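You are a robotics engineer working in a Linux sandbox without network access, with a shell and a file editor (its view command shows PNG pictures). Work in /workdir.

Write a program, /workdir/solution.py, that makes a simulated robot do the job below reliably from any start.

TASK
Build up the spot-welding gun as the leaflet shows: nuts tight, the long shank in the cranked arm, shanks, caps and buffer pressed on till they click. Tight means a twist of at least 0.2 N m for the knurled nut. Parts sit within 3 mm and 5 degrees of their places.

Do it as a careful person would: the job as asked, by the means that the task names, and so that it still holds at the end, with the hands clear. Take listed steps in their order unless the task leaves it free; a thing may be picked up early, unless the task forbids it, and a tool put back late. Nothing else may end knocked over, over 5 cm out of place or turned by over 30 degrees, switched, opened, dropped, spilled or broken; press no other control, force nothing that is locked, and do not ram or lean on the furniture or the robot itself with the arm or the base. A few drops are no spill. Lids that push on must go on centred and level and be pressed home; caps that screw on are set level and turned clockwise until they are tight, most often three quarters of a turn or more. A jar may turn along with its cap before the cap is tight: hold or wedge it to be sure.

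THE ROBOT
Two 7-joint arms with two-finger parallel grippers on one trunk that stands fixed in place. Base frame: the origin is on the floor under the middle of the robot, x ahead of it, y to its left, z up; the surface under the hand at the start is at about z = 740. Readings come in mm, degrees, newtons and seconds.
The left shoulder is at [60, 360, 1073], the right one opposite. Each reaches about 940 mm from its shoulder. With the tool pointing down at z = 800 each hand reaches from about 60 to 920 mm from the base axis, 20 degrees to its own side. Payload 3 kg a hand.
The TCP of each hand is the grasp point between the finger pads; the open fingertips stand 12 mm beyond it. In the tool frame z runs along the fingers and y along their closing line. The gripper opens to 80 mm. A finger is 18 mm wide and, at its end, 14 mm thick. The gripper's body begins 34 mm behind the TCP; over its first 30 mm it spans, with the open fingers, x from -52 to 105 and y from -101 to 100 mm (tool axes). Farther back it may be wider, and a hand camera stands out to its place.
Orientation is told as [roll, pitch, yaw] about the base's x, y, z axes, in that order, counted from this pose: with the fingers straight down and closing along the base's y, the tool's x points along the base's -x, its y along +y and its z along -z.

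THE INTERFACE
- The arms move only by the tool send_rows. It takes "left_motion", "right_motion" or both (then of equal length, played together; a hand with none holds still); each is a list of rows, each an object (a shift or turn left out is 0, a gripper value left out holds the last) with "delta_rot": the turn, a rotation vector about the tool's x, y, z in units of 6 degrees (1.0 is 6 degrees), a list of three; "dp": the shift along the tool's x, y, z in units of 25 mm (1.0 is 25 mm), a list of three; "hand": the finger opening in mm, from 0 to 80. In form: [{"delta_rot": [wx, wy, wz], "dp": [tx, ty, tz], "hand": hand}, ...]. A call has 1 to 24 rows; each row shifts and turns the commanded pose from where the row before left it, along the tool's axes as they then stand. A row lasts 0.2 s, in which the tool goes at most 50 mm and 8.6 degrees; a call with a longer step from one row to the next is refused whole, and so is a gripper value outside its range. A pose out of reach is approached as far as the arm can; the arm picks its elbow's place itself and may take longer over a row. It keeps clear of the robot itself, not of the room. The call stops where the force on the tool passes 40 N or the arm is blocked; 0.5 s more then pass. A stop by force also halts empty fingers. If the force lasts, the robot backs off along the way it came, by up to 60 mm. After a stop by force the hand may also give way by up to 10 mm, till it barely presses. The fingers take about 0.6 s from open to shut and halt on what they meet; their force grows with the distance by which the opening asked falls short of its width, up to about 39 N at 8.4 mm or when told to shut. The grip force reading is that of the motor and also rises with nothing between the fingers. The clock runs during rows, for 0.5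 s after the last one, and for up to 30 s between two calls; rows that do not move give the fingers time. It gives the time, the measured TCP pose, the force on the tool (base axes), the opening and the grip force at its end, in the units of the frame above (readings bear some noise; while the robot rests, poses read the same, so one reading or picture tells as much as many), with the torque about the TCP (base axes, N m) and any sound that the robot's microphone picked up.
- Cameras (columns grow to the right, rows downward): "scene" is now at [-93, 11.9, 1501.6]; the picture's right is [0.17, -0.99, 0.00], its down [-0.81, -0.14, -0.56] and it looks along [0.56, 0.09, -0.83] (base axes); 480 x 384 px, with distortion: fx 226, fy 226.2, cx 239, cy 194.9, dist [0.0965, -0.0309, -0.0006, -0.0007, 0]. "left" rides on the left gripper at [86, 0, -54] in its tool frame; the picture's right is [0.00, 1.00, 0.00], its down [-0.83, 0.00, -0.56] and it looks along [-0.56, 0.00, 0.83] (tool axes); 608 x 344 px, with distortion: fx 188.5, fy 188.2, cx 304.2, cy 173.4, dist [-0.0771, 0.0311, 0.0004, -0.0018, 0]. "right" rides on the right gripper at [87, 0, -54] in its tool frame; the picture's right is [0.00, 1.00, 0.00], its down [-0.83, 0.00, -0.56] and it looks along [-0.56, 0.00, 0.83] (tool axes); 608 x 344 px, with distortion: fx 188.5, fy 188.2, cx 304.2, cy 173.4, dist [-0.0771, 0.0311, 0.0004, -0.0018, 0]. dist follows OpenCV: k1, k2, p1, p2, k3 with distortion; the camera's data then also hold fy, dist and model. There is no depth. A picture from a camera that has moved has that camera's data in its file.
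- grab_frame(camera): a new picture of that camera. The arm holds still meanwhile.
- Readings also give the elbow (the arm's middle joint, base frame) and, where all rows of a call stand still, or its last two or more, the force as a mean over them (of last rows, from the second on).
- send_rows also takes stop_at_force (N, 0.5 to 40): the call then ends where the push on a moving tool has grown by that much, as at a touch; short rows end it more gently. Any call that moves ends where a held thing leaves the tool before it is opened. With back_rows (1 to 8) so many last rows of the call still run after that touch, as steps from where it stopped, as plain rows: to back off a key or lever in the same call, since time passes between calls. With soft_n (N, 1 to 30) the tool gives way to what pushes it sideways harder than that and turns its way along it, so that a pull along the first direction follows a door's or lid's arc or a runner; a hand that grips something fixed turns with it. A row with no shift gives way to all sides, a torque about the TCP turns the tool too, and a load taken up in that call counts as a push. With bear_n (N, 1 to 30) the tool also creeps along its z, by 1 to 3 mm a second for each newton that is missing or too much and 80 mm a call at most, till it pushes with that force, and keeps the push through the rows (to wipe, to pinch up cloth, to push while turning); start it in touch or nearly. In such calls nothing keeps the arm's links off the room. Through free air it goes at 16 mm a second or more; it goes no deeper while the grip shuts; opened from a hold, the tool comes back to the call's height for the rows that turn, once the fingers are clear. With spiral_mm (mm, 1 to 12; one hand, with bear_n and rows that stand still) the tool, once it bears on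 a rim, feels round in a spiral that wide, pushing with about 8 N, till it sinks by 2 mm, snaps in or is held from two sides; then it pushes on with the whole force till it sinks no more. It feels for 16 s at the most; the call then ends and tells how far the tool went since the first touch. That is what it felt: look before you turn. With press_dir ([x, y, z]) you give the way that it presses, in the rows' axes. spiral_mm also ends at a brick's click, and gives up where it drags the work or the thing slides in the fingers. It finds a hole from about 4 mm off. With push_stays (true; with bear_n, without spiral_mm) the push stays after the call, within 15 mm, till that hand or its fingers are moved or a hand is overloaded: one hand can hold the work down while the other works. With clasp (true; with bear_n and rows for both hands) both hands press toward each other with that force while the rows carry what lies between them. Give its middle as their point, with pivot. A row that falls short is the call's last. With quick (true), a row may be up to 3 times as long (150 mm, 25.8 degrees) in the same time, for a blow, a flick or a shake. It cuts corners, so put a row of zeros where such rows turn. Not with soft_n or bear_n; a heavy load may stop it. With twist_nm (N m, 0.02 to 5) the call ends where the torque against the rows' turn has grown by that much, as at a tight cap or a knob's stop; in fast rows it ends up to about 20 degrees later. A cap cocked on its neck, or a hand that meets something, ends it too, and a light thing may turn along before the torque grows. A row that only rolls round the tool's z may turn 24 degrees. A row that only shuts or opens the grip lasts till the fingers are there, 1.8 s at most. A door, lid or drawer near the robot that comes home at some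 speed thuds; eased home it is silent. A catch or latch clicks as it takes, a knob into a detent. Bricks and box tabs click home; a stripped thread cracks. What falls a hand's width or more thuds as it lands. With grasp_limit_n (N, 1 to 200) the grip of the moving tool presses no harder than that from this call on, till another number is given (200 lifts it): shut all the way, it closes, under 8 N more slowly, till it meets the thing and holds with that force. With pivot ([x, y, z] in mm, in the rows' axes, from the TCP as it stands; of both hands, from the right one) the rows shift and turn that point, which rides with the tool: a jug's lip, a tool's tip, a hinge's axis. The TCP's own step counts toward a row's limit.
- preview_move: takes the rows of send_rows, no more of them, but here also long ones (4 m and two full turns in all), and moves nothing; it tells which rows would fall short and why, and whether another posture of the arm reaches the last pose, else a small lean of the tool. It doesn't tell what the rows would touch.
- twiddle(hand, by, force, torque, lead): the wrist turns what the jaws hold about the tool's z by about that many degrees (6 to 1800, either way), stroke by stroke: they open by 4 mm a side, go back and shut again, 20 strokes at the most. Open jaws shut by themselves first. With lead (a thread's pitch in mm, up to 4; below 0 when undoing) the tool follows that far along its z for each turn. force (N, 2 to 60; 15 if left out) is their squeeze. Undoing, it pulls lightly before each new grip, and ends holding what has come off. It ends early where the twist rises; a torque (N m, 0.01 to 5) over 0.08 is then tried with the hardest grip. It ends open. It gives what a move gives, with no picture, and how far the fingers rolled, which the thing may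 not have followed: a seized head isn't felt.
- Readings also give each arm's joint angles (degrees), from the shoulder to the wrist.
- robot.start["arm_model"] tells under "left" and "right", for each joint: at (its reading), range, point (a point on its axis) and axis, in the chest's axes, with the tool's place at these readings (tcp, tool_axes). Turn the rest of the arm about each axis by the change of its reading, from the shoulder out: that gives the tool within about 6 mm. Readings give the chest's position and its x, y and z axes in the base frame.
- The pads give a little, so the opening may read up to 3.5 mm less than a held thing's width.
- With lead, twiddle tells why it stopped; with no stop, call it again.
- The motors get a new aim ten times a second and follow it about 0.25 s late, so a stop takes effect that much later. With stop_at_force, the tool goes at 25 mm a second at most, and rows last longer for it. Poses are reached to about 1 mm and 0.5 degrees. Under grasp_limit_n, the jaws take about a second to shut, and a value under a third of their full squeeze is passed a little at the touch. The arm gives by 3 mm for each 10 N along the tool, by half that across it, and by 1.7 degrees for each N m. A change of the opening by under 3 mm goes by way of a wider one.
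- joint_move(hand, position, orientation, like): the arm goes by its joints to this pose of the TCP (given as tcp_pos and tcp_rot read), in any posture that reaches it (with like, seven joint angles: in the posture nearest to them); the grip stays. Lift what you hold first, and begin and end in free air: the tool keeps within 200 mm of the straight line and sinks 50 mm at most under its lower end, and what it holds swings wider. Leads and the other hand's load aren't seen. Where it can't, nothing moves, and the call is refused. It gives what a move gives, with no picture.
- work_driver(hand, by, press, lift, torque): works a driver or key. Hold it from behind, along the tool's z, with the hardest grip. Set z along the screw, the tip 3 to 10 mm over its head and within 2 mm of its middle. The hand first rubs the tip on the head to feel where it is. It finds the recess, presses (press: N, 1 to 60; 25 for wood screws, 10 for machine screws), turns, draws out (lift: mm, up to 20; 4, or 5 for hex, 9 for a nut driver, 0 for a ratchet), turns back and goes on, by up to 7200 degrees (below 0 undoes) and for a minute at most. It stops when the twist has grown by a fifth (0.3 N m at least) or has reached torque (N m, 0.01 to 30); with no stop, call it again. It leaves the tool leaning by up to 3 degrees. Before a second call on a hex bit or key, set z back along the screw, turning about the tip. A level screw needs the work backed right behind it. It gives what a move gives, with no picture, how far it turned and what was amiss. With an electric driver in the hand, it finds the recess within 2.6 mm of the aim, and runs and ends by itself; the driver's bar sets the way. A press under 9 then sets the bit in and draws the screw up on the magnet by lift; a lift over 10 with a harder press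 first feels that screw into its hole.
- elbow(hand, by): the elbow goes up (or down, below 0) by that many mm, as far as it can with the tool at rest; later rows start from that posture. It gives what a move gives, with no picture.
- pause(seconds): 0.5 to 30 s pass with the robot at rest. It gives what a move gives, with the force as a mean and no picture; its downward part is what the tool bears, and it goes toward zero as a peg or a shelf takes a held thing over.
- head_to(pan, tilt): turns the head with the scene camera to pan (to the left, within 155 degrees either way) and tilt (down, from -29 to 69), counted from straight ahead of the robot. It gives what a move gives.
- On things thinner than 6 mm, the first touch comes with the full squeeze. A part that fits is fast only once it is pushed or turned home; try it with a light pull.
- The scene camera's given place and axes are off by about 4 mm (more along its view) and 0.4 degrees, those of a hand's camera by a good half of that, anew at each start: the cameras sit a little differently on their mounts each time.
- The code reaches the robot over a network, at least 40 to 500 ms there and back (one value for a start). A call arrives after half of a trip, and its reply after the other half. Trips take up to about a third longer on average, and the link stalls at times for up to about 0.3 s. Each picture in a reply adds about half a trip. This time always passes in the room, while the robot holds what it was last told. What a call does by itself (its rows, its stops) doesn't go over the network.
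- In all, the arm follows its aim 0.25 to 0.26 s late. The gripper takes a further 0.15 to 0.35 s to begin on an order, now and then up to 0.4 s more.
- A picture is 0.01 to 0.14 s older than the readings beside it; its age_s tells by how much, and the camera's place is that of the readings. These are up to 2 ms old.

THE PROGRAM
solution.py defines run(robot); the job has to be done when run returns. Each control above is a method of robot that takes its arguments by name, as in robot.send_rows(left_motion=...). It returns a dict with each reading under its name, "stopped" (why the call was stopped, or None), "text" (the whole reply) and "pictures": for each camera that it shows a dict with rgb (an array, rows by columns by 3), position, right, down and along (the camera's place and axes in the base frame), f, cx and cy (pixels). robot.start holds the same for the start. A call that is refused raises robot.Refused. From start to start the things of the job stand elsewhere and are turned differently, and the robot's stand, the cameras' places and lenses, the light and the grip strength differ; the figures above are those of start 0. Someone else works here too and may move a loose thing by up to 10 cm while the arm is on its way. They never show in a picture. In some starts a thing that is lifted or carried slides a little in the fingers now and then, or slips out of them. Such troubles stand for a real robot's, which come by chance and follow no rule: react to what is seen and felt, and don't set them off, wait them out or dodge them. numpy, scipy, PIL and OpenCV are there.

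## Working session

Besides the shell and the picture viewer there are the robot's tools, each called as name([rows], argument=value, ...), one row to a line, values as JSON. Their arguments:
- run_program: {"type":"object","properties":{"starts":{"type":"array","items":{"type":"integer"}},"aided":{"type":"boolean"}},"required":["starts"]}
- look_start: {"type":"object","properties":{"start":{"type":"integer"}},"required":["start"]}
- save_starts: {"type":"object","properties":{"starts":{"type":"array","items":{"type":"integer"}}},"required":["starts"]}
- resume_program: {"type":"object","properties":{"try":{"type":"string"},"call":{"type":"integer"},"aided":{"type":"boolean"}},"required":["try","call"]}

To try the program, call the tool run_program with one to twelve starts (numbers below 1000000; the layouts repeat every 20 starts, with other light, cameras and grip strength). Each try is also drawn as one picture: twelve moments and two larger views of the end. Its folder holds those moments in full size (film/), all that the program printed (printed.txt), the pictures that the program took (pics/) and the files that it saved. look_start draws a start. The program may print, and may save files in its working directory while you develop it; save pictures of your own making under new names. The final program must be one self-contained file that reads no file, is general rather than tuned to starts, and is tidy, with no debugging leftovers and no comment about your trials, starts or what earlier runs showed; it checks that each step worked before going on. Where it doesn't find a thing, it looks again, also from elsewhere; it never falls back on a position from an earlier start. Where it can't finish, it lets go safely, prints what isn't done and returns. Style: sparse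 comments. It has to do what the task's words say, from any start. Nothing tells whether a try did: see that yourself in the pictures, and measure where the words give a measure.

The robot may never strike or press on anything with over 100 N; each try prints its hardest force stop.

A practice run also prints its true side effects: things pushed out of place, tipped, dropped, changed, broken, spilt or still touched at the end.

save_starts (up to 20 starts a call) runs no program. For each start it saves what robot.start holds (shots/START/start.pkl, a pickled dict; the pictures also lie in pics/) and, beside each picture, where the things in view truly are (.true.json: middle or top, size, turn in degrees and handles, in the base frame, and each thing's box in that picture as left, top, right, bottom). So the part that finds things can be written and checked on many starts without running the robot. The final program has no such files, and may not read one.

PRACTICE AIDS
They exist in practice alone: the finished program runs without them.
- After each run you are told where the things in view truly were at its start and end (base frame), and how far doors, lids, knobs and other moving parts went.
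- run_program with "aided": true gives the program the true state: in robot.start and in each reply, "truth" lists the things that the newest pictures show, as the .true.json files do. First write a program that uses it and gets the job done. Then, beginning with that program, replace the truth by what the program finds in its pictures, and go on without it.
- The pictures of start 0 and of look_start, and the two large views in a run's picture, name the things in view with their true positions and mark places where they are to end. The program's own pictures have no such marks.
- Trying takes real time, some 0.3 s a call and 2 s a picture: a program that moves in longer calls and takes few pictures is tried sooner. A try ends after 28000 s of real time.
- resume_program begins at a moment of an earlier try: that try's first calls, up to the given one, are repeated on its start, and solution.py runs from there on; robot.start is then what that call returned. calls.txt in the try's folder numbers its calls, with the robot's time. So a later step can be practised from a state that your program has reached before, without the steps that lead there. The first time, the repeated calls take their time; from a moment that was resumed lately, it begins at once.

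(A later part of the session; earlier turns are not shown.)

run_program(starts=[0,1,4,6])

```text
start 0: the program ran to its end; ended at 539 s after 310 calls; force stops 0; side effects: none; picture: runs/011_start0/film.png
truly, at the start (base frame, mm): straight copper arm middle [257.0, 215.0, 750.0], turned -83.0 degrees; black clamp plate middle [352.0, 302.0, 745.0], turned -92.0 degrees; thrust washer middle [599.0, -163.0, 757.0], turned -87.0 degrees; cranked moving arm middle [482.0, 562.0, 760.0], turned -139.0 degrees; large pivot bush middle [502.0, -93.0, 752.0], turned -97.0 degrees; spacer sleeve middle [337.0, -248.0, 755.0], turned -38.0 degrees; green side plate middle [331.0, 111.0, 745.0], turned -83.0 degrees; small link bush middle [601.0, -211.0, 755.0], turned 175.0 degrees; link pin middle [274.0, -68.0, 759.0], turned 153.0 degrees; braided copper shunt middle [485.0, 353.0, 747.0], turned 166.0 degrees; knurled nut middle [248.0, 62.0, 747.0], turned 168.0 degrees; knurled nut middle [275.0, -273.0, 747.0], turned 76.0 degrees; knurled nut middle [268.0, -182.0, 747.0], turned 166.0 degrees; knurled nut middle [373.0, -184.0, 747.0], turned 78.0 degrees; knurled nut middle [331.0, 12.0, 747.0], turned 138.0 degrees; rubber buffer middle [395.0, -393.0, 749.0], turned 71.0 degrees
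truly, at the end (base frame, mm): straight copper arm middle [397.0, 170.0, 785.0], turned -90.0 degrees; black clamp plate middle [396.0, 96.0, 800.0], turned -90.0 degrees; cranked moving arm middle [525.0, 172.0, 795.0], turned -91.0 degrees; large pivot bush middle [496.0, 90.0, 788.0], turned -34.0 degrees; spacer sleeve middle [496.0, 26.0, 785.0], turned -8.0 degrees; green side plate middle [331.0, 111.0, 745.0], turned -83.0 degrees; small link bush middle [605.0, 2.0, 747.0], turned 72.0 degrees; link pin middle [274.0, -68.0, 759.0], turned 153.0 degrees; braided copper shunt middle [485.0, 353.0, 747.0], turned 166.0 degrees; knurled nut middle [396.0, 96.0, 812.0], turned 148.0 degrees; knurled nut middle [275.0, -273.0, 747.0], turned 76.0 degrees; knurled nut middle [268.0, -182.0, 747.0], turned 166.0 degrees; knurled nut middle [373.0, -184.0, 747.0], turned 78.0 degrees; knurled nut middle [331.0, 12.0, 747.0], turned 138.0 degrees; rubber buffer middle [563.0, 134.0, 784.0], turned 42.0 degrees; short electrode shank middle [469.0, -165.0, 756.0], turned 93.0 degrees
Stopped: the hands cannot get at the small bush. Not fitted: small bush, pin, side plate, nut, nut, shunt, nut, nut, short shank, long shank, cap, cap.

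start 1: the program ran to its end; ended at 906 s after 488 calls; force stops 7, the hardest at 50 N; side effects: none; picture: runs/011_start1/film.png
truly, at the start (base frame, mm): straight copper arm middle [437.0, 269.0, 750.0], turned 106.0 degrees; black clamp plate middle [456.0, 475.0, 745.0], turned 37.0 degrees; thrust washer middle [677.0, -60.0, 757.0], turned -90.0 degrees; cranked moving arm middle [493.0, 580.0, 760.0], turned 0.0 degrees; large pivot bush middle [759.0, 15.0, 752.0], turned 16.0 degrees; spacer sleeve middle [456.0, -291.0, 755.0], turned 46.0 degrees; green side plate middle [472.0, 34.0, 745.0], turned 11.0 degrees; small link bush middle [391.0, 21.0, 747.0], turned 131.0 degrees; link pin middle [435.0, 86.0, 759.0], turned -134.0 degrees; braided copper shunt middle [751.0, 553.0, 747.0], turned -119.0 degrees; knurled nut middle [384.0, 106.0, 747.0], turned -116.0 degrees; knurled nut middle [667.0, -277.0, 747.0], turned 83.0 degrees; knurled nut middle [445.0, -79.0, 747.0], turned -11.0 degrees; knurled nut middle [432.0, -189.0, 747.0], turned 17.0 degrees; knurled nut middle [461.0, 130.0, 747.0], turned -95.0 degrees; rubber buffer middle [397.0, -118.0, 749.0], turned -56.0 degrees
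truly, at the end (base frame, mm): straight copper arm middle [546.0, 270.0, 785.0], turned -90.0 degrees; black clamp plate middle [546.0, 196.0, 800.0], turned -91.0 degrees; thrust washer middle [677.0, -60.0, 757.0], turned -90.0 degrees; cranked moving arm middle [493.0, 580.0, 760.0], turned 0.0 degrees; large pivot bush middle [759.0, 15.0, 752.0], turned 16.0 degrees; spacer sleeve middle [456.0, -291.0, 755.0], turned 46.0 degrees; green side plate middle [472.0, 34.0, 745.0], turned 11.0 degrees; small link bush middle [391.0, 21.0, 747.0], turned 131.0 degrees; link pin middle [435.0, 86.0, 759.0], turned -134.0 degrees; braided copper shunt middle [751.0, 553.0, 747.0], turned -119.0 degrees; knurled nut middle [384.0, 106.0, 747.0], turned -116.0 degrees; knurled nut middle [667.0, -277.0, 747.0], turned 83.0 degrees; knurled nut middle [445.0, -79.0, 747.0], turned -11.0 degrees; knurled nut middle [432.0, -189.0, 747.0], turned 17.0 degrees; knurled nut middle [546.0, 196.0, 812.0], turned 167.0 degrees; rubber buffer middle [397.0, -118.0, 749.0], turned -56.0 degrees
Stopped: the nut would not go on. Not fitted: nut, buffer, washer, sleeve, cranked arm, large bush, small bush, pin, side plate, nut, nut, shunt, nut, nut, short shank, long shank, cap, cap.

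start 4: the program ran to its end; ended at 1413 s after 792 calls; force stops 1, the hardest at 40 N; side effects: none; picture: runs/011_start4/film.png
truly, at the start (base frame, mm): straight copper arm middle [299.0, 212.0, 750.0], turned -92.0 degrees; black clamp plate middle [420.0, 267.0, 745.0], turned 142.0 degrees; thrust washer middle [491.0, -181.0, 757.0], turned -82.0 degrees; cranked moving arm middle [313.0, 497.0, 760.0], turned -96.0 degrees; large pivot bush middle [654.0, -156.0, 752.0], turned 127.0 degrees; spacer sleeve middle [676.0, -77.0, 755.0], turned 48.0 degrees; green side plate middle [298.0, 19.0, 745.0], turned 9.0 degrees; small link bush middle [299.0, -293.0, 747.0], turned -46.0 degrees; link pin middle [359.0, 101.0, 759.0], turned -176.0 degrees; braided copper shunt middle [472.0, 542.0, 747.0], turned 1.0 degrees; knurled nut middle [361.0, -118.0, 747.0], turned 87.0 degrees; knurled nut middle [286.0, -346.0, 747.0], turned 13.0 degrees; knurled nut middle [291.0, -199.0, 747.0], turned 124.0 degrees; knurled nut middle [311.0, -36.0, 747.0], turned 179.0 degrees; knurled nut middle [489.0, -118.0, 747.0], turned 12.0 degrees; rubber buffer middle [753.0, -166.0, 749.0], turned 8.0 degrees
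truly, at the end (base frame, mm): straight copper arm middle [396.0, 170.0, 785.0], turned -90.0 degrees; black clamp plate middle [396.0, 96.0, 800.0], turned 90.0 degrees; cranked moving arm middle [527.0, 173.0, 795.0], turned -92.0 degrees; large pivot bush middle [496.0, 90.0, 788.0], turned 151.0 degrees; spacer sleeve middle [496.0, 26.0, 785.0], turned 3.0 degrees; green side plate middle [496.0, 58.0, 805.0], turned 90.0 degrees; small link bush middle [558.0, 81.0, 793.0], turned 2.0 degrees; link pin middle [558.0, 82.0, 793.0], turned 55.0 degrees; braided copper shunt middle [482.0, 108.0, 802.0], turned -99.0 degrees; knurled nut middle [496.0, 90.0, 818.0], turned 117.0 degrees; knurled nut middle [416.0, 42.0, 782.0], turned -35.0 degrees; knurled nut middle [496.0, 26.0, 818.0], turned 123.0 degrees; knurled nut middle [396.0, 96.0, 812.0], turned 120.0 degrees; knurled nut middle [442.0, 52.0, 807.0], turned -155.0 degrees; rubber buffer middle [563.0, 134.0, 784.0], turned 37.0 degrees; short electrode shank middle [362.0, -193.0, 756.0], turned 98.0 degrees
Stopped: the hands cannot get at the nut. Not fitted: nut, short shank, long shank, cap, cap.

start 6: the program ran to its end; ended at 825 s after 469 calls; force stops 0; side effects: none; picture: runs/011_start6/film.png
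truly, at the start (base frame, mm): straight copper arm middle [300.0, 228.0, 750.0], turned -96.0 degrees; black clamp plate middle [383.0, 280.0, 745.0], turned -63.0 degrees; thrust washer middle [585.0, -170.0, 757.0], turned -89.0 degrees; cranked moving arm middle [448.0, 595.0, 760.0], turned -48.0 degrees; large pivot bush middle [331.0, -271.0, 752.0], turned 169.0 degrees; spacer sleeve middle [352.0, -93.0, 755.0], turned 178.0 degrees; green side plate middle [374.0, 134.0, 745.0], turned -86.0 degrees; small link bush middle [666.0, -217.0, 747.0], turned 68.0 degrees; link pin middle [639.0, 50.0, 759.0], turned 82.0 degrees; braided copper shunt middle [438.0, 393.0, 747.0], turned 7.0 degrees; knurled nut middle [281.0, -40.0, 747.0], turned -98.0 degrees; knurled nut middle [719.0, -199.0, 747.0], turned 124.0 degrees; knurled nut middle [325.0, 52.0, 747.0], turned -29.0 degrees; knurled nut middle [347.0, -22.0, 747.0], turned -64.0 degrees; knurled nut middle [324.0, -171.0, 747.0], turned -152.0 degrees; rubber buffer middle [573.0, -110.0, 749.0], turned -127.0 degrees
truly, at the end (base frame, mm): straight copper arm middle [446.0, 170.0, 785.0], turned -90.0 degrees; black clamp plate middle [446.0, 96.0, 800.0], turned -90.0 degrees; thrust washer middle [546.0, 90.0, 773.0], turned -66.0 degrees; cranked moving arm middle [590.0, 166.0, 783.0], turned -101.0 degrees; large pivot bush middle [546.0, 90.0, 792.0], turned -153.0 degrees; spacer sleeve middle [546.0, 26.0, 785.0], turned 178.0 degrees; green side plate middle [374.0, 134.0, 745.0], turned -86.0 degrees; small link bush middle [605.0, 71.0, 794.0], turned 105.0 degrees; link pin middle [595.0, 99.0, 767.0], turned -12.0 degrees; braided copper shunt middle [438.0, 393.0, 747.0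], turned 7.0 degrees; knurled nut middle [281.0, -40.0, 747.0], turned -98.0 degrees; knurled nut middle [719.0, -199.0, 747.0], turned 124.0 degrees; knurled nut middle [446.0, 96.0, 812.0], turned -61.0 degrees; knurled nut middle [347.0, -22.0, 747.0], turned -64.0 degrees; knurled nut middle [324.0, -171.0, 747.0], turned -152.0 degrees; rubber buffer middle [613.0, 134.0, 784.0], turned -52.0 degrees
solution.py:538: RuntimeWarning: invalid value encountered in matmul
  return shift(position) @ turn(Z, yaw) @ turn(Y, pitch) @ DOWN
Stopped: the hands cannot get at the pin. Not fitted: pin, side plate, nut, nut, shunt, nut, nut, short shank, long shank, cap, cap.
```

```bash
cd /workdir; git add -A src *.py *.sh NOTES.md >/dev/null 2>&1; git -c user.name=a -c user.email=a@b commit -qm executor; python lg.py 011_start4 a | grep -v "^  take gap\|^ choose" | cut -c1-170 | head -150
```

```text
== 011_start4
SURVEY gun [495.6 89.7 739.6] missing ['cap'] cpu 50
STEP 0 straight arm t76.2 pic20
  approach p21 q0.86 off [-0.0 0.4 -0.1] -0.1
  take p22 q0.83 off [-0.4 0.1 0.2] 0.2
  register p23 [-0.0 -0.5 -0.2] 
  check_hold p23 q0.76 off [0.0 0.0 -0.1] -0.1
  push calls 2 at [-0.3 0.2 0.3] drop 0 spirals 0  pitch 0
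  seen [24] h-0.0 q0.81
STEP 1 clamp plate t136.0 pic24
  approach p25 q0.41 off [-0.1 -0.3 -0.1] -0.1
 !search clamp plate [472.0 295.9 745.6]
 !review 3 last p28 forgot [] found ['clamp plate [469.1 293.8 745.3] t0'] missing ['cap']
  approach p29 q0.77 off [0.2 -0.4 -0.1] -0.2
  take p30 q0.68 off [-0.0 -0.1 -0.1] 0.6
  register p31 [-0.1 -0.0 -0.2] 
  check_hold p31 q0.69 off [-0.2 -0.2 -0.2] -0.9
  push calls 3 at [0.9 -1.3 0.1] drop 0 spirals 1  pitch 18
  seen [32] h-0.1 q0.73
STEP 2 nut t195.4 pic32
  approach p33 q0.74 off [0.3 -0.8 0.0] 0.0
  take p34 q0.59 off [0.2 -0.1 0.0] 0.0
  register p35 [0.1 -0.1 0.1] 
  check_hold p35 q0.75 off [0.5 -1.0 0.0] 0.0
  push calls 2 at [1.2 0.1 7.9] drop 0 spirals 0  pitch 0
  register p36 [-0.5 0.1 -0.2] 
  tighten left 2155 280 280 186* 10#-0.02 9
  seen [37] h1.7 q0.69
STEP 3 buffer t317.6 pic37
  approach p38 q0.84 off [0.4 -0.4 -0.0] 0.0
  take p39 q0.87 off [1.9 0.8 0.2] 0.0
  register p40 [0.1 0.1 0.2] 
  check_hold p40 q0.84 off [-0.1 -0.0 -0.0] 0.0
  push calls 3 at [-1.6 2.0 0.3] drop 0 spirals 1 snap pitch 1
  seen [41] h1.9 q0.66
STEP 4 washer t355.7 pic41
  approach p42 q0.72 off [-0.2 -0.5 -0.0] 0.0
  take p43 q0.65 off [0.5 -0.6 -0.0] 0.0
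  register p44 [0.5 0.1 -0.1] 
  check_hold p44 q0.66 off [-0.0 0.1 -0.0] 0.0
  push calls 1 at [0.6 0.6 14.3] drop 14 spirals 0  pitch 0
  seen [45] h-0.0 q0.86
STEP 5 sleeve t394.3 pic45
  approach p46 q0.72 off [0.1 -0.2 -0.0] 0.0
  take p47 q0.71 off [-0.3 0.2 -0.0] 0.0
  register p48 [-0.0 -0.0 0.0] 
  check_hold p48 q0.72 off [-0.1 0.1 -0.0] 0.0
  push calls 3 at [-0.5 0.2 0.6] drop 0 spirals 0  pitch 0
  seen [49] h-0.7 q0.36
STEP 6 cranked arm t428.4 pic49
  approach p50 q0.74 off [0.3 0.1 0.1] -0.2
  take p51 q0.63 off [-0.6 0.1 -0.1] 0.6
  register p52 [-0.3 -0.0 0.5] 
  check_hold p52 q0.12 off [0.2 0.3 -0.0] 0.1
 !hold False [0.0 0.0 0.0] [0.0 0.0 0.0]
 !bring failed gap 33.0
 !set_down
 !search cranked arm [699.7 576.7 762.3]
 !review 3 last p55 forgot [] found ['cranked arm [700.8 579.3 760.3] t0'] missing ['cap']
  approach p56 q0.63 off [0.7 -0.3 0.3] 0.1
  take p57 q0.47 off [0.1 0.3 0.1] -0.2
 !travel failed left [519.2 131.8 863.8] [685.0 616.1 969.0] stopped in row 9 (left hand): the held thing left the tool; the commanded pose is now the measured one
 !bring failed gap 0.0
 !search cranked arm [685.0 616.1 775.0]
 !review 3 last p60 forgot [] found ['cranked arm [705.5 584.6 760.5] t0'] missing ['cap']
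  approach p61 q0.65 off [0.3 -0.4 0.2] 0.2
  take p62 q0.45 off [0.3 -0.3 0.1] -0.0
  register p63 [0.6 -0.4 0.2] 
  check_hold p63 q0.64 off [-0.1 -0.6 -0.1] -0.2
  push calls 2 at [0.1 -0.6 1.2] drop 0 spirals 0  pitch 0
  seen [64] h1.2 q0.79
STEP 7 large bush t540.3 pic64
  approach p65 q0.82 off [0.2 -0.3 -0.0] 0.0
  take p66 q0.75 off [1.0 0.4 0.1] 0.0
  register p67 [-0.2 0.6 0.2] 
  check_hold p67 q0.74 off [0.0 0.1 -0.0] 0.0
  push calls 3 at [-0.7 0.4 3.5] drop 3 spirals 1  pitch 1
  seen [68] h1.6 q0.91
STEP 8 small bush t579.1 pic68
  approach p69 q0.85 off [0.5 -0.9 -0.0] 0.0
  take p70 q0.69 off [-0.3 -0.5 -0.0] 0.0
  register p71 [-0.0 0.9 -0.5] host [-0.8 0.7 35.0] -0.1
  check_hold p71 q0.38 off [0.2 0.2 -0.0] 0.0
  push calls 1 at [0.1 0.4 3.1] drop 3 spirals 0  pitch 0
  seen [72] h0.5 q0.85
STEP 9 pin t616.2 pic72
  approach p73 q0.36 off [0.8 -0.8 -0.0] 0.0
 !search pin [358.6 100.8 759.0]
 !review 3 last p76 forgot [] found ['pin [358.7 100.9 759.0] t0'] missing ['cap']
 !take failed
  approach p77 q0.51 off [0.7 0.0 -0.0] 0.0
  take p78 q0.00 off [0.0 0.0 0.0] 0.0
  register p79 [0.2 -0.1 -0.4] host [-1.1 0.6 35.0] -0.5
  check_hold p79 q0.75 off [-0.2 0.1 -0.0] 0.0
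  push calls 1 at [0.4 0.1 2.3] drop 1 spirals 0  pitch 10
  seen [80] h1.9 q0.90
STEP 10 side plate t677.4 pic80
  approach p81 q0.88 off [0.2 -0.1 -0.1] -0.0
  take p82 q0.81 off [-0.0 0.3 -0.1] 0.0
  register p83 [0.1 -0.2 0.1] 
  check_hold p83 q0.80 off [-0.0 0.1 -0.2] -0.2
  push calls 2 at [-0.3 0.4 0.9] drop 0 spirals 0  pitch 0
  seen [84] h0.6 q0.88
STEP 11 nut t704.8 pic84
  approach p85 q0.80 off [0.2 0.6 -0.0] 0.0
  take p86 q0.78 off [-0.3 1.3 -0.1] 0.0
 !travel failed right [494.8 88.6 865.4] [487.9 -118.0 875.4] stopped in row 5 (right hand): the held thing left the tool; the commanded pose is now the measured one
 !bring failed gap 0.2
 !search nut [487.9 -118.0 775.0]
 !review 3 last p89 forgot [] found ['nut [497.0 -120.3 752.4] t89'] missing ['cap']
  approach p90 q0.72 off [0.5 -0.1 0.0] 0.0
  take p91 q0.74 off [1.2 0.7 -0.1] 0.0
  register p92 [-0.0 0.3 0.2] 
  check_hold p92 q0.70 off [-0.1 0.2 -0.1] 0.0
  push calls 3 at [-1.7 0.8 8.3] drop 0 spirals 1  pitch 0
  register p93 [0.1 -0.0 0.1] 
  tighten right 2146 280 280 177* 9#0.07 9
  seen [94] h1.3 q0.82
STEP 12 nut t853.2 pic94
  approach p95 q0.79 off [0.6 0.1 -0.0] 0.0
  take p96 q0.74 off [0.7 -0.4 -0.1] 0.0
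  register p97 [-0.1 -0.6 -0.0] 
  check_hold p97 q0.74 off [-0.0 -0.0 -0.1] 0.0
  push calls 2 at [0.6 0.7 8.1] drop 0 spirals 0  pitch 0
  register p98 [-0.5 -0.2 0.3] 
  tighten left 2181 280 280 212* 9#0.04 9
  seen [99] h1.0 q0.71
STEP 13 shunt t982.4 pic99
  approach p100 q0.40 off [1.6 0.0 -0.0] -0.1
 !search shunt [471.9 541.3 747.5]
 !review 3 last p103 forgot [] found ['shunt [479.9 541.3 747.5] t0'] missing ['cap']
 !take failed
  approach p104 q0.76 off [-0.1 0.1 0.1] -0.1
  take p105 q0.29 off [0.3 0.4 0.0] 0.3
  register p106 [0.2 0.7 -0.0] 
  check_hold p106 q0.35 off [0.1 -0.4 0.0] -0.1
  push calls 3 at [-8.1 0.7 -1.4] drop 0 spirals 1  pitch 10
  seen [107] h0.5 q0.29
 !seen [107, 108, 109] h1.0 q0.29
STEP 14 nut t1055.3 pic109
  approach p110 q0.50 off [0.4 0.1 -0.0] -2.9
  take p111 q0.48 off [0.0 0.1 -0.0] -2.1
 !set_down
 !search nut [575.1 -150.0 749.6]
 !review 3 last p114 forgot [] found ['nut [559.9 -130.6 747.3] t0'] missing ['cap']
  approach p115 q0.67 off [1.7 -1.0 0.0] 0.0
  take p116 q0.47 off [0.1 -0.0 0.0] 0.0
  register p117 [-0.3 -0.0 0.1] 
  check_hold p117 q0.54 off [0.3 0.4 0.0] 0.0
  push calls 3 at [9.2 -5.0 3.7] drop 0 spirals 1  pitch 10bash: git: command not found
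```

```bash
cd /workdir; rm -rf .git; mkdir -p bak; cp solution.py bak/011.py; python lg.py 011_start4 14,15 | tail -n +11 | cut -c1-170; python lg.py 011_start0 7,8 | cut -c1-200;  python lg.py 011_start6 6,7,8,9 | cut -c1-200
```

```text
  take p116 q0.47 off [0.1 -0.0 0.0] 0.0
  take gap 23.1/25.2
  register p117 [-0.3 -0.0 0.1] 
  check_hold p117 q0.54 off [0.3 0.4 0.0] 0.0
  push calls 3 at [9.2 -5.0 3.7] drop 0 spirals 1  pitch 10
  register p118 [0.2 0.2 -0.0] 
 !tighten failed None 0  0
 !search nut [436.5 42.5 775.0]
 !review 3 last p121 forgot [] found ['nut [416.0 40.2 783.2] t180', 'cap [463.3 161.3 779.9] t89'] missing []
 choose 16.7 drag [87.5 -20.9] 7s
  approach p122 q0.45 off [1.2 1.4 0.0] -7.4
 !search nut [585.7 -139.8 752.4]
 !review 3 last p125 forgot [] found ['nut [525.6 -123.7 747.3] t180'] missing []
 choose 34.1 relay R-25/0 y59 nut [525.6 -123.7 747.3] t180 9s
  approach p126 q0.75 off [0.8 1.3 -0.0] 0.0
  take p127 q0.44 off [0.2 1.0 0.0] 0.0
  take gap 24.6/25.2
 !set_down
 !search nut [299.8 49.6 751.7]
 !review 3 last p130 forgot [] found ['nut [282.6 61.3 747.4] t0'] missing []
 choose 0.3 fit R0/0 y59 nut [282.6 61.3 747.4] t0 1s
  approach p131 q0.74 off [0.2 0.5 -0.0] 0.0
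  take p132 q0.76 off [0.6 1.5 -0.0] 0.0
  take gap 24.8/25.2
  register p133 [-0.2 -0.5 -0.3] 
  check_hold p133 q0.75 off [0.2 -0.0 -0.1] 0.0
  push calls 3 at [-1.3 1.0 8.5] drop 0 spirals 1  pitch 0
  register p134 [0.4 0.4 0.1] 
  register p135 [-0.2 -0.6 -0.6] 
  tighten right 2193 75 75 51* 32#-0.06 11
  seen [136] h1.4 q0.80
STEP 15 nut t1406.5 pic136
 choose inf None None 1s
END calls 792 pics 136 sim 1413.4 real 1841 cpu 172 MB 317

STEP 7 large bush t457.1 pic55
 choose 2.4 fit L9/0 y-90 large bush [501.7 -93.0 751.8] t0 1s
  approach p56 q0.75 off [-0.0 4.0 -0.1] 0.0
  take p57 q0.69 off [-0.5 0.5 -0.1] 0.0
  take gap 28.2/30.0
  register p58 [0.0 -0.3 0.2] 
  check_hold p58 q0.71 off [-0.0 0.0 -0.1] 0.0
  push calls 3 at [-0.5 0.7 3.2] drop 3 spirals 1  pitch 9
  seen [59] h1.3 q0.87
STEP 8 small bush t496.2 pic59
 choose 1.6 fit R0/0 y75 small bush [600.8 -211.2 754.4] t0 1s
  approach p60 q0.84 off [0.0 3.5 0.0] 0.0
  take p61 q0.72 off [-0.3 0.9 0.0] 0.0
  take gap 18.6/20.0
 !travel failed right [557.2 85.2 838.1] [558.0 73.3 839.5] stopped in row 10 (right hand): the held thing left the tool
 !bring failed gap 0.0
 !search small bush [558.0 73.3 775.0]
 !review 3 last p64 forgot [] found ['small bush [603.4 6.9 746.8] t180'] missing []
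 choose inf None None 1s
END calls 310 pics 64 sim 539.3 real 739 cpu 75 MB 310

STEP 6 cranked arm t588.9 pic51
 choose 1.2 fit L9/0 y-256 cranked arm [448.9 594.0 759.7] t0 0s
  approach p52 q0.69 off [0.8 0.5 -0.1] -0.1
  take p53 q0.35 off [0.7 -0.4 -0.1] -0.0
  take gap 33.4/32.3
  register p54 [-0.4 0.2 0.1] 
  check_hold p54 q0.22 off [0.2 0.1 0.0] 0.3
 !hold True [-2.2 -0.1 9.6] [-0.3 10.9 -0.1]
  register p55 [0.3 0.1 0.0] 
  check_hold p55 q0.37 off [-0.3 -0.1 0.1] 0.1
  push calls 2 at [-0.5 0.1 1.9] drop 0 spirals 0  pitch 1
  seen [56] h0.4 q0.44
STEP 7 large bush t627.0 pic56
 choose 1.5 fit L0/0 y-59 large bush [331.7 -271.2 751.7] t0 1s
  approach p57 q0.86 off [-0.3 0.9 -0.1] 0.0
  take p58 q0.82 off [-0.6 0.0 -0.1] 0.0
  take gap 29.0/30.0
  register p59 [0.4 -0.1 0.1] 
  check_hold p59 q0.77 off [-0.1 -0.1 -0.1] 0.0
  push calls 4 at [-0.4 0.4 2.3] drop 3 spirals 1  pitch 0
  seen [60] h1.0 q0.91
STEP 8 small bush t664.6 pic60
 choose 1.5 fit R0/0 y15 small bush [666.8 -216.7 746.7] t0 0s
  approach p61 q0.00 off [0.0 -0.0 0.0] 0.0
 !search small bush [666.8 -216.7 746.7]
 !review 3 last p64 forgot [] found ['small bush [716.7 -292.5 747.0] t0'] missing []
 !take failed
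 choose 1.5 fit R0/0 y0 small bush [716.7 -292.5 747.0] t0 1s
  approach p65 q0.83 off [0.1 -0.5 -0.0] 0.0
  take p66 q0.79 off [0.5 -0.3 -0.0] 0.0
  take gap 18.4/20.0
  register p67 [0.5 0.1 -0.0] host [-0.3 0.2 35.0] 0.9
  check_hold p67 q0.80 off [0.0 0.1 -0.1] 0.0
  push calls 2 at [7.3 -2.5 1.6] drop 3 spirals 1  pitch 1
  seen [68] h-0.4 q0.24
 !seen [68, 69, 70] h-1.9 q0.25
STEP 9 pin t742.2 pic70
 choose 3.7 fit L9/0 y0 pin [639.6 50.3 758.7] t0 1s
  approach p71 q0.85 off [0.4 0.2 -0.0] 0.0
  take p72 q0.84 off [0.4 -0.8 0.0] 0.0
  take gap 17.1/18.0
  register p73 [-0.1 0.1 0.1] host [-0.3 0.3 35.0] 1.1
  check_hold p73 q0.72 off [0.0 0.0 -0.0] 0.0
  push calls 4 at [-13.4 -11.2 -1.7] drop 1 spirals 3  pitch 11
  seen [74] h-0.6 q0.06
 !seen [74, 75, 76] h-0.4 q0.05
 !search pin [609.2 83.4 775.0]
 !review 3 last p79 forgot [] found ['pin [595.6 98.7 767.9] t85'] missing []
 choose inf None None 1s
END calls 469 pics 79 sim 824.5 real 1185 cpu 87 MB 362
```

```bash
cd /workdir; python lg.py 011_start1 2 v | grep -v "pic " | cut -c1-250 | sed -n 8,42p; grep -h END runs/011*/log.txt
```

```text
    [124] l 4 {'stop_at_force': 6} t263.8 [462.2 130.5 757.5] r[-0.1 -0.1 15.0] F[-0.6 0.2 -0.2] M[0.0 0.01 -0.02] gap 38.7 gf 0.0 q[26 26 2 142 -5 12 48] 
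    [125] l 2  t265.2 [462.2 130.5 757.4] r[-0.1 -0.1 15.0] F[0.6 -0.8 0.1] M[0.02 0.05 0.0] gap 24.6 gf 26.0 q[26 26 2 142 -5 12 48] 
  take p36 q0.70 off [0.3 0.3 -0.0] 0.0
  take gap 24.6/25.2
    [127] l 4  t267.2 [462.5 130.9 841.3] r[-0.1 -0.1 15.0] F[0.3 0.5 -0.2] M[0.02 0.0 -0.02] gap 24.6 gf 25.9 q[25 12 5 145 -2 24 46] 
    [128] l 11  t270.0 [546.8 197.6 860.6] r[0.3 0.0 -59.7] F[-0.4 -0.1 -0.2] M[0.0 -0.01 0.02] gap 24.6 gf 26.1 q[6 15 12 135 -7 30 -36] 
  register p37 [0.1 -0.0 -0.1] 
  check_hold p37 q0.69 off [-0.7 1.0 -0.2] 0.0
 !hold True [-0.3 0.3 1.7] [0.0 1.1 -0.0]
    [130] l 1  t271.7 [545.5 198.5 854.7] r[-0.1 -1.0 -59.7] F[-0.2 -0.3 0.3] M[0.0 -0.02 0.0] gap 24.6 gf 26.1 q[5 16 13 136 -6 28 -38] 
    [131] l 3 {'stop_at_force': 5} t273.0 [545.7 197.6 842.5] r[-0.1 -1.0 -59.7] F[-0.2 -0.1 -0.4] M[0.03 -0.05 0.01] gap 24.6 gf 26.1 q[5 18 12 136 -6 27 -37] 
    [132] l 1  t273.9 [546.3 197.9 842.9] r[-0.1 -1.0 -60.2] F[-0.6 -0.5 0.0] M[-0.01 0.02 0.01] gap 24.6 gf 26.1 q[5 17 12 135 -6 27 -38] 
    [133] l 1  t274.7 [546.2 197.9 842.7] r[-0.1 -1.0 -60.2] F[0.3 -0.7 -0.7] M[0.0 -0.02 0.01] gap 24.6 gf 25.9 q[5 18 12 135 -6 27 -38] 
    [134] l 1  t275.6 [545.8 196.1 843.7] r[0.4 -1.1 -60.3] F[0.7 0.5 0.2] M[-0.01 0.05 -0.01] gap 24.6 gf 26.3 q[6 17 12 136 -7 27 -37] 
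    [135] l 1  t276.5 [545.7 197.2 842.5] r[-0.1 -1.0 -59.7] F[0.2 -0.1 0.2] M[-0.01 0.02 0.0] gap 24.6 gf 25.9 q[5 17 12 135 -6 27 -37] 
    [136] l 3 {'stop_at_force': 5} t277.8 [545.9 196.9 838.1] r[-0.1 -1.0 -59.7] F[0.8 -1.5 0.7] M[-0.03 -0.04 0.0] gap 24.6 gf 25.9 q[6 18 12 135 -7 26 -37] {row 3 (left hand): touch"}
    [137] l 3 {'stop_at_force': 5} t278.9 [546.0 197.4 838.4] r[0.0 -1.2 -59.7] F[1.2 -1.3 1.3] M[-0.03 0.02 0.02] gap 24.6 gf 26.0 q[5 18 12 136 -7 26 -37] {row 2 (left hand): touch"}
    [138] l 3 {'bear_n': 8 'spiral_mm': 3} t281.6 [546.5 195.5 831.3] r[-0.1 -1.2 -59.9] F[0.7 -1.2 -0.9] M[-0.04 0.0 -0.03] gap 24.6 gf 25.9 q[6 19 12 135 -7 25 -37] {row 3 (left hand): it sank and bears again or is held from two sides' 'the left to
  push calls 3 at [1.8 0.6 8.1] drop 0 spirals 1  pitch 1
    [139] l 2  t282.9 [546.5 195.5 831.3] r[-0.1 -1.2 -59.9] F[-0.1 -0.6 -0.1] M[-0.04 0.01 -0.04] gap 32.3 gf 0.0 q[6 19 12 135 -7 25 -37] 
    [140] l 3  t284.1 [547.0 194.3 866.6] r[-0.1 -1.3 -59.8] F[-0.4 -0.3 0.1] M[0.0 0.01 0.01] gap 32.3 gf 0.0 q[5 14 13 135 -5 30 -38] 
    [141] l 2  t285.5 [546.7 195.2 875.4] r[-0.1 -1.3 -56.2] F[-0.1 -0.2 -0.4] M[-0.02 -0.06 0.03] gap 32.3 gf 0.0 q[5 13 13 135 -4 31 -35] 
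    [142] l 19  t289.9 [546.8 197.5 851.2] r[-0.2 0.1 76.3] F[0.0 -0.4 0.0] M[-0.04 -0.04 0.0] gap 34.3 gf 0.1 q[23 16 -4 135 3 29 93] 
  register p38 [-0.0 0.5 -0.3] 
    [144] l 4 {'stop_at_force': 5} t292.0 [547.6 195.9 831.3] r[-0.2 0.1 76.3] F[-1.0 -0.2 0.3] M[-0.04 -0.01 -0.03] gap 34.3 gf 0.0 q[23 19 -4 134 3 26 93] 
    [145] l 1  t292.8 [546.8 196.5 830.5] r[-0.2 0.1 76.3] F[-1.0 -0.3 0.3] M[0.01 0.02 0.0] gap 34.3 gf 0.1 q[23 19 -4 135 3 26 93] 
    [146] l 2  t294.3 [546.3 196.6 830.7] r[0.1 0.0 76.3] F[-0.9 0.6 2.3] M[-0.02 0.03 0.05] gap 25.0 gf 12.8 q[23 19 -4 135 3 27 93] 
    [147] l 13 {'twist_nm': 0.15} t297.6 [545.9 196.1 829.7] r[-0.1 -0.1 155.7] F[-1.8 -0.6 0.4] M[0.05 -0.01 0.03] gap 24.5 gf 12.2 q[-29 28 45 132 -38 33 -159] 
    [148] l 1  t299.2 [546.8 197.1 829.8] r[-0.1 -0.1 156.3] F[-0.4 -0.6 0.1] M[0.0 0.0 0.0] gap 33.6 gf 0.0 q[-29 28 45 132 -38 33 -159] 
    [149] l 13  t302.8 [546.1 196.9 829.0] r[0.2 -0.1 76.5] F[-0.5 0.1 -0.1] M[0.04 0.01 -0.06] gap 33.6 gf 0.1 q[25 19 -6 135 4 26 92] 
    [150] l 1  t303.7 [547.2 197.2 829.1] r[0.1 0.0 76.3] F[-0.1 -0.3 -0.5] M[-0.01 0.02 0.03] gap 33.6 gf 0.0 q[25 19 -6 134 4 26 92] 
    [151] l 2  t305.1 [546.4 197.5 829.1] r[0.0 -0.4 76.4] F[-1.7 2.0 0.5] M[0.05 0.06 -0.02] gap 25.3 gf 12.7 q[25 19 -6 135 4 26 92] 
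    [152] l 13 {'twist_nm': 0.15} t308.4 [545.2 196.3 828.4] r[0.0 -0.4 155.6] F[-5.9 1.8 0.5] M[-0.01 0.07 0.02] gap 25.2 gf 12.8 q[-30 28 45 132 -38 33 -159] 
    [153] l 1  t310.1 [545.2 196.3 828.5] r[0.0 -0.4 155.5] F[1.2 -0.4 -0.9] M[0.01 0.02 -0.02] gap 34.1 gf 0.1 q[-30 28 45 132 -38 33 -159] 
    [154] l 13  t313.5 [546.9 196.8 828.2] r[0.0 0.3 76.6] F[-0.4 -0.1 -0.3] M[-0.03 0.03 -0.01] gap 34.1 gf 0.1 q[24 19 -5 135 5 26 92] 
END calls 310 pics 64 sim 539.3 real 739 cpu 75 MB 310
END calls 488 pics 86 sim 906.1 real 1250 cpu 117 MB 362
END calls 792 pics 136 sim 1413.4 real 1841 cpu 172 MB 317
END calls 469 pics 79 sim 824.5 real 1185 cpu 87 MB 362
```

```bash
cd /workdir; python lg.py 011_start1 2 v | grep -v "pic " | sed -n '43,200p' | grep -v "^    \[.* l 1  \|^    \[.* l 13  \|^    \[.* l 2  " | cut -c1-270 | head -32;  python lg.py 011_start1 | head -20 | cut -c1-200; python lg.py 011_start6 | head -24| cut -c1-200
```

```text
    [157] l 13 {'twist_nm': 0.15} t319.0 [545.3 196.1 827.5] r[-0.2 -0.3 155.8] F[-5.4 0.6 -0.8] M[-0.02 0.04 0.03] gap 25.7 gf 13.4 q[-30 28 45 132 -39 33 -159] 
    [162] l 13 {'twist_nm': 0.15} t329.5 [546.9 195.7 827.3] r[0.1 0.2 155.5] F[-2.5 -0.6 -0.2] M[0.0 0.06 -0.03] gap 24.5 gf 10.7 q[-30 29 45 132 -39 33 -159] 
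    [167] l 13 {'twist_nm': 0.15} t340.1 [546.1 195.9 826.0] r[-0.1 0.0 155.9] F[-4.7 3.2 0.7] M[-0.02 0.03 0.01] gap 24.4 gf 11.2 q[-30 29 45 132 -39 33 -158] 
    [172] l 13 {'twist_nm': 0.15} t351.1 [546.3 195.9 824.5] r[0.0 0.1 155.6] F[-3.0 0.6 0.1] M[0.03 0.0 -0.03] gap 24.5 gf 11.4 q[-30 29 45 132 -40 32 -158] 
    [177] l 13 {'twist_nm': 0.15} t361.9 [546.2 195.8 823.8] r[-0.1 0.0 155.9] F[-3.7 -0.8 -0.1] M[-0.02 -0.01 0.0] gap 24.4 gf 10.9 q[-30 29 45 132 -40 33 -158] 
    [182] l 13 {'twist_nm': 0.15} t372.1 [546.8 196.3 823.6] r[-0.1 0.2 -146.7] F[-0.3 0.0 -0.8] M[0.01 0.0 0.07] gap 24.9 gf 12.1 q[-19 25 35 133 -30 29 -107] {row 11 (left hand): the torque grew by the amount asked'}
    [184] l 10  t376.1 [547.0 196.1 824.0] r[-0.5 0.1 76.2] F[0.6 -0.4 0.0] M[0.02 -0.03 0.01] gap 33.7 gf 0.0 q[26 20 -6 135 5 25 91] 
    [187] l 24 {'twist_nm': 0.4} t386.0 [546.4 196.2 823.9] r[0.0 -0.1 29.9] F[-0.3 -0.7 0.1] M[0.07 0.1 -0.07] gap 24.5 gf 26.2 q[17 20 2 135 -2 25 50] 
    [189] l 3  t388.7 [546.7 196.8 823.0] r[-0.1 0.1 76.4] F[0.4 -0.3 -0.1] M[-0.01 0.01 0.02] gap 34.3 gf 0.1 q[26 20 -7 134 6 25 91] 
    [192] l 13 {'twist_nm': 0.15} t392.2 [547.1 197.6 823.1] r[-0.1 0.0 54.5] F[-0.2 1.0 -0.9] M[-0.06 -0.04 0.07] gap 25.5 gf 12.9 q[22 20 -3 134 2 25 71] {row 3 (left hand): the torque grew by the amount asked'}
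    [197] l 24 {'twist_nm': 0.4} t403.0 [546.3 196.2 823.6] r[0.2 0.0 30.1] F[-2.6 2.9 2.4] M[-0.05 -0.03 -0.03] gap 24.2 gf 25.8 q[17 20 1 134 -1 26 50] 
    [199] l 3  t405.7 [546.7 195.9 822.5] r[0.1 0.2 76.6] F[0.7 -1.0 -0.2] M[-0.03 -0.01 0.0] gap 34.2 gf 0.2 q[26 20 -7 134 6 26 91] 
    [202] l 13 {'twist_nm': 0.15} t408.9 [546.4 196.8 823.4] r[-0.1 -0.3 54.9] F[-2.0 -1.1 -0.2] M[-0.02 0.02 0.13] gap 25.4 gf 13.0 q[23 20 -4 135 2 25 72] {row 3 (left hand): the torque grew by the amount asked'}
    [207] l 24 {'twist_nm': 0.4} t419.9 [546.8 196.6 823.6] r[0.0 0.3 30.4] F[1.2 -0.2 0.1] M[0.01 -0.02 -0.02] gap 24.2 gf 26.6 q[18 20 1 134 0 26 49] 
    [209] l 3  t422.7 [546.7 196.5 823.1] r[0.1 0.1 76.5] F[-0.1 -0.7 0.9] M[0.05 -0.01 0.02] gap 34.5 gf 0.0 q[27 20 -8 134 6 26 91] 
    [212] l 13 {'twist_nm': 0.15} t425.9 [546.0 196.1 823.4] r[0.4 0.0 54.9] F[-1.4 -2.7 -0.8] M[-0.03 -0.01 0.06] gap 25.5 gf 13.1 q[23 20 -4 134 3 26 72] {row 3 (left hand): the torque grew by the amount asked'}
    [217] l 24 {'twist_nm': 0.4} t437.2 [546.4 196.1 823.9] r[-0.1 -0.1 30.4] F[-2.6 3.1 2.5] M[0.0 -0.02 -0.02] gap 24.2 gf 25.7 q[18 20 0 135 0 25 49] 
    [219] l 3  t440.3 [547.3 196.0 823.9] r[-0.2 0.1 76.4] F[-0.1 1.2 0.4] M[-0.02 0.01 -0.02] gap 34.4 gf 0.1 q[27 20 -8 134 7 25 90] 
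    [222] l 13 {'twist_nm': 0.15} t443.8 [546.1 196.0 823.5] r[0.1 0.1 49.1] F[-1.5 1.5 0.3] M[-0.02 0.02 0.04] gap 25.4 gf 13.3 q[22 20 -3 134 3 26 66] {row 3 (left hand): the torque grew by the amount asked'}
    [227] l 24 {'twist_nm': 0.4} t454.9 [546.5 196.2 823.3] r[0.0 0.0 30.5] F[-1.0 -0.3 0.6] M[-0.01 -0.03 -0.03] gap 24.2 gf 25.5 q[19 20 0 134 0 25 49] 
    [229] l 3  t457.5 [546.8 197.2 823.2] r[0.0 0.1 76.8] F[-0.6 0.1 -1.4] M[0.01 -0.05 -0.02] gap 34.1 gf 0.2 q[28 20 -8 134 7 26 90] 
    [232] l 13 {'twist_nm': 0.15} t461.0 [546.0 196.0 823.8] r[0.0 0.1 50.3] F[-1.0 -0.5 -0.5] M[-0.03 0.06 0.04] gap 25.5 gf 14.4 q[23 20 -4 134 3 26 67] {row 3 (left hand): the torque grew by the amount asked'}
    [237] l 24 {'twist_nm': 0.4} t472.0 [546.6 196.6 823.5] r[0.0 0.1 30.2] F[-0.5 0.1 0.7] M[-0.07 -0.13 -0.06] gap 24.5 gf 26.4 q[19 20 0 134 0 26 48] 
    [239] l 3  t474.7 [547.4 197.2 823.4] r[0.2 -0.1 76.6] F[0.5 1.0 -0.1] M[-0.06 0.02 -0.02] gap 34.4 gf 0.0 q[28 20 -9 134 7 26 90] 
    [242] l 13 {'twist_nm': 0.15} t478.6 [547.5 196.5 823.0] r[0.1 -0.1 22.7] F[-0.2 0.2 0.1] M[-0.03 0.01 0.04] gap 25.1 gf 11.3 q[18 20 1 134 -1 26 42] {row 3 (left hand): the torque grew by the amount asked'}
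    [244] l 3  t481.3 [547.6 196.4 823.2] r[0.3 -0.3 76.4] F[0.2 -0.3 0.0] M[-0.02 -0.01 -0.04] gap 33.5 gf 0.0 q[29 20 -9 134 7 26 90] 
    [247] l 24 {'twist_nm': 0.4} t490.1 [546.3 196.3 823.4] r[0.1 0.1 29.9] F[-2.6 0.1 0.5] M[-0.08 -0.02 -0.03] gap 24.4 gf 25.9 q[19 20 0 134 1 26 48] 
    [249] l 3  t493.3 [546.6 195.8 823.5] r[0.3 0.1 76.2] F[0.6 0.3 -0.4] M[-0.01 0.04 0.02] gap 34.5 gf 0.1 q[28 20 -9 134 7 26 90] 
    [252] l 13 {'twist_nm': 0.15} t496.8 [546.5 196.8 822.5] r[0.2 -0.4 49.7] F[0.2 0.5 0.8] M[-0.03 -0.08 0.06] gap 25.5 gf 11.9 q[24 20 -5 134 3 25 66] {row 3 (left hand): the torque grew by the amount asked'}
    [257] l 24 {'twist_nm': 0.4} t507.9 [545.9 196.0 823.8] r[0.0 0.1 29.7] F[-3.2 2.2 2.0] M[0.02 -0.01 0.06] gap 24.5 gf 25.8 q[20 20 -1 134 1 26 48] 
    [259] l 3  t510.6 [546.1 195.8 823.8] r[-0.1 0.3 75.9] F[0.3 1.0 -0.5] M[0.01 0.0 0.0] gap 34.2 gf 0.0 q[28 20 -9 134 8 26 89] 
    [262] l 13 {'twist_nm': 0.15} t514.3 [546.3 196.1 824.3] r[-0.1 0.1 21.7] F[-0.1 0.2 -0.3] M[-0.05 0.02 0.08] gap 24.9 gf 12.1 q[18 20 1 134 0 26 40] {row 3 (left hand): the torque grew by the amount asked'}
== 011_start1
SURVEY gun [645.7 189.3 740.3] missing [] cpu 48
STEP 0 straight arm t83.5 pic20
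 !hold True [-1.3 -0.3 3.7] [-0.1 -0.7 -0.2]
 !push failed calls 5 at [-0.2 -0.7 13.3] drop 0 spirals 3  pitch 11
 !set_down
 !search straight arm [624.4 424.5 751.5]
 !review 3 last p26 forgot [] found ['straight arm [623.4 427.8 750.8] t0'] missing []
STEP 2 nut t250.1 pic34
 !hold True [-0.3 0.3 1.7] [0.0 1.1 -0.0]
 !tighten failed None 3412 46 58* 45 32* 40
 !search nut [546.2 193.5 775.0]
 !review 3 last p41 forgot [] found ['nut [545.8 195.5 812.5] t0'] missing []
 !travel failed left [544.6 196.1 860.0] [544.8 194.8 862.5] stopped in row 3 (left hand): the held thing left the tool; the commanded pose is now the measured one
 !bring failed gap 0.0
 !search nut [544.8 194.8 775.0]
 !review 3 last p46 forgot [] found ['nut [546.0 195.7 812.6] t0'] missing []
 !travel failed left [544.6 195.8 860.1] [545.6 194.3 863.2] stopped in row 3 (left hand): the held thing left the tool; the commanded pose is now the measured one
 !bring failed gap 0.0
 !search nut [545.6 194.3 775.0]
== 011_start6
SURVEY gun [546.7 89.9 739.2] missing [] cpu 47
STEP 0 straight arm t78.9 pic20
 !push failed calls 5 at [0.6 -1.0 17.3] drop 0 spirals 3  pitch 1
 !set_down
 !search straight arm [775.7 -374.3 754.1]
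 !review 3 last p26 forgot [] found ['straight arm [776.8 -377.5 750.5] t0'] missing []
STEP 6 cranked arm t588.9 pic51
 !hold True [-2.2 -0.1 9.6] [-0.3 10.9 -0.1]
STEP 8 small bush t664.6 pic60
 !search small bush [666.8 -216.7 746.7]
 !review 3 last p64 forgot [] found ['small bush [716.7 -292.5 747.0] t0'] missing []
 !take failed
 !seen [68, 69, 70] h-1.9 q0.25
STEP 9 pin t742.2 pic70
 !seen [74, 75, 76] h-0.4 q0.05
 !search pin [609.2 83.4 775.0]
 !review 3 last p79 forgot [] found ['pin [595.6 98.7 767.9] t85'] missing []
 choose inf None None 1s
END calls 469 pics 79 sim 824.5 real 1185 cpu 87 MB 362
```

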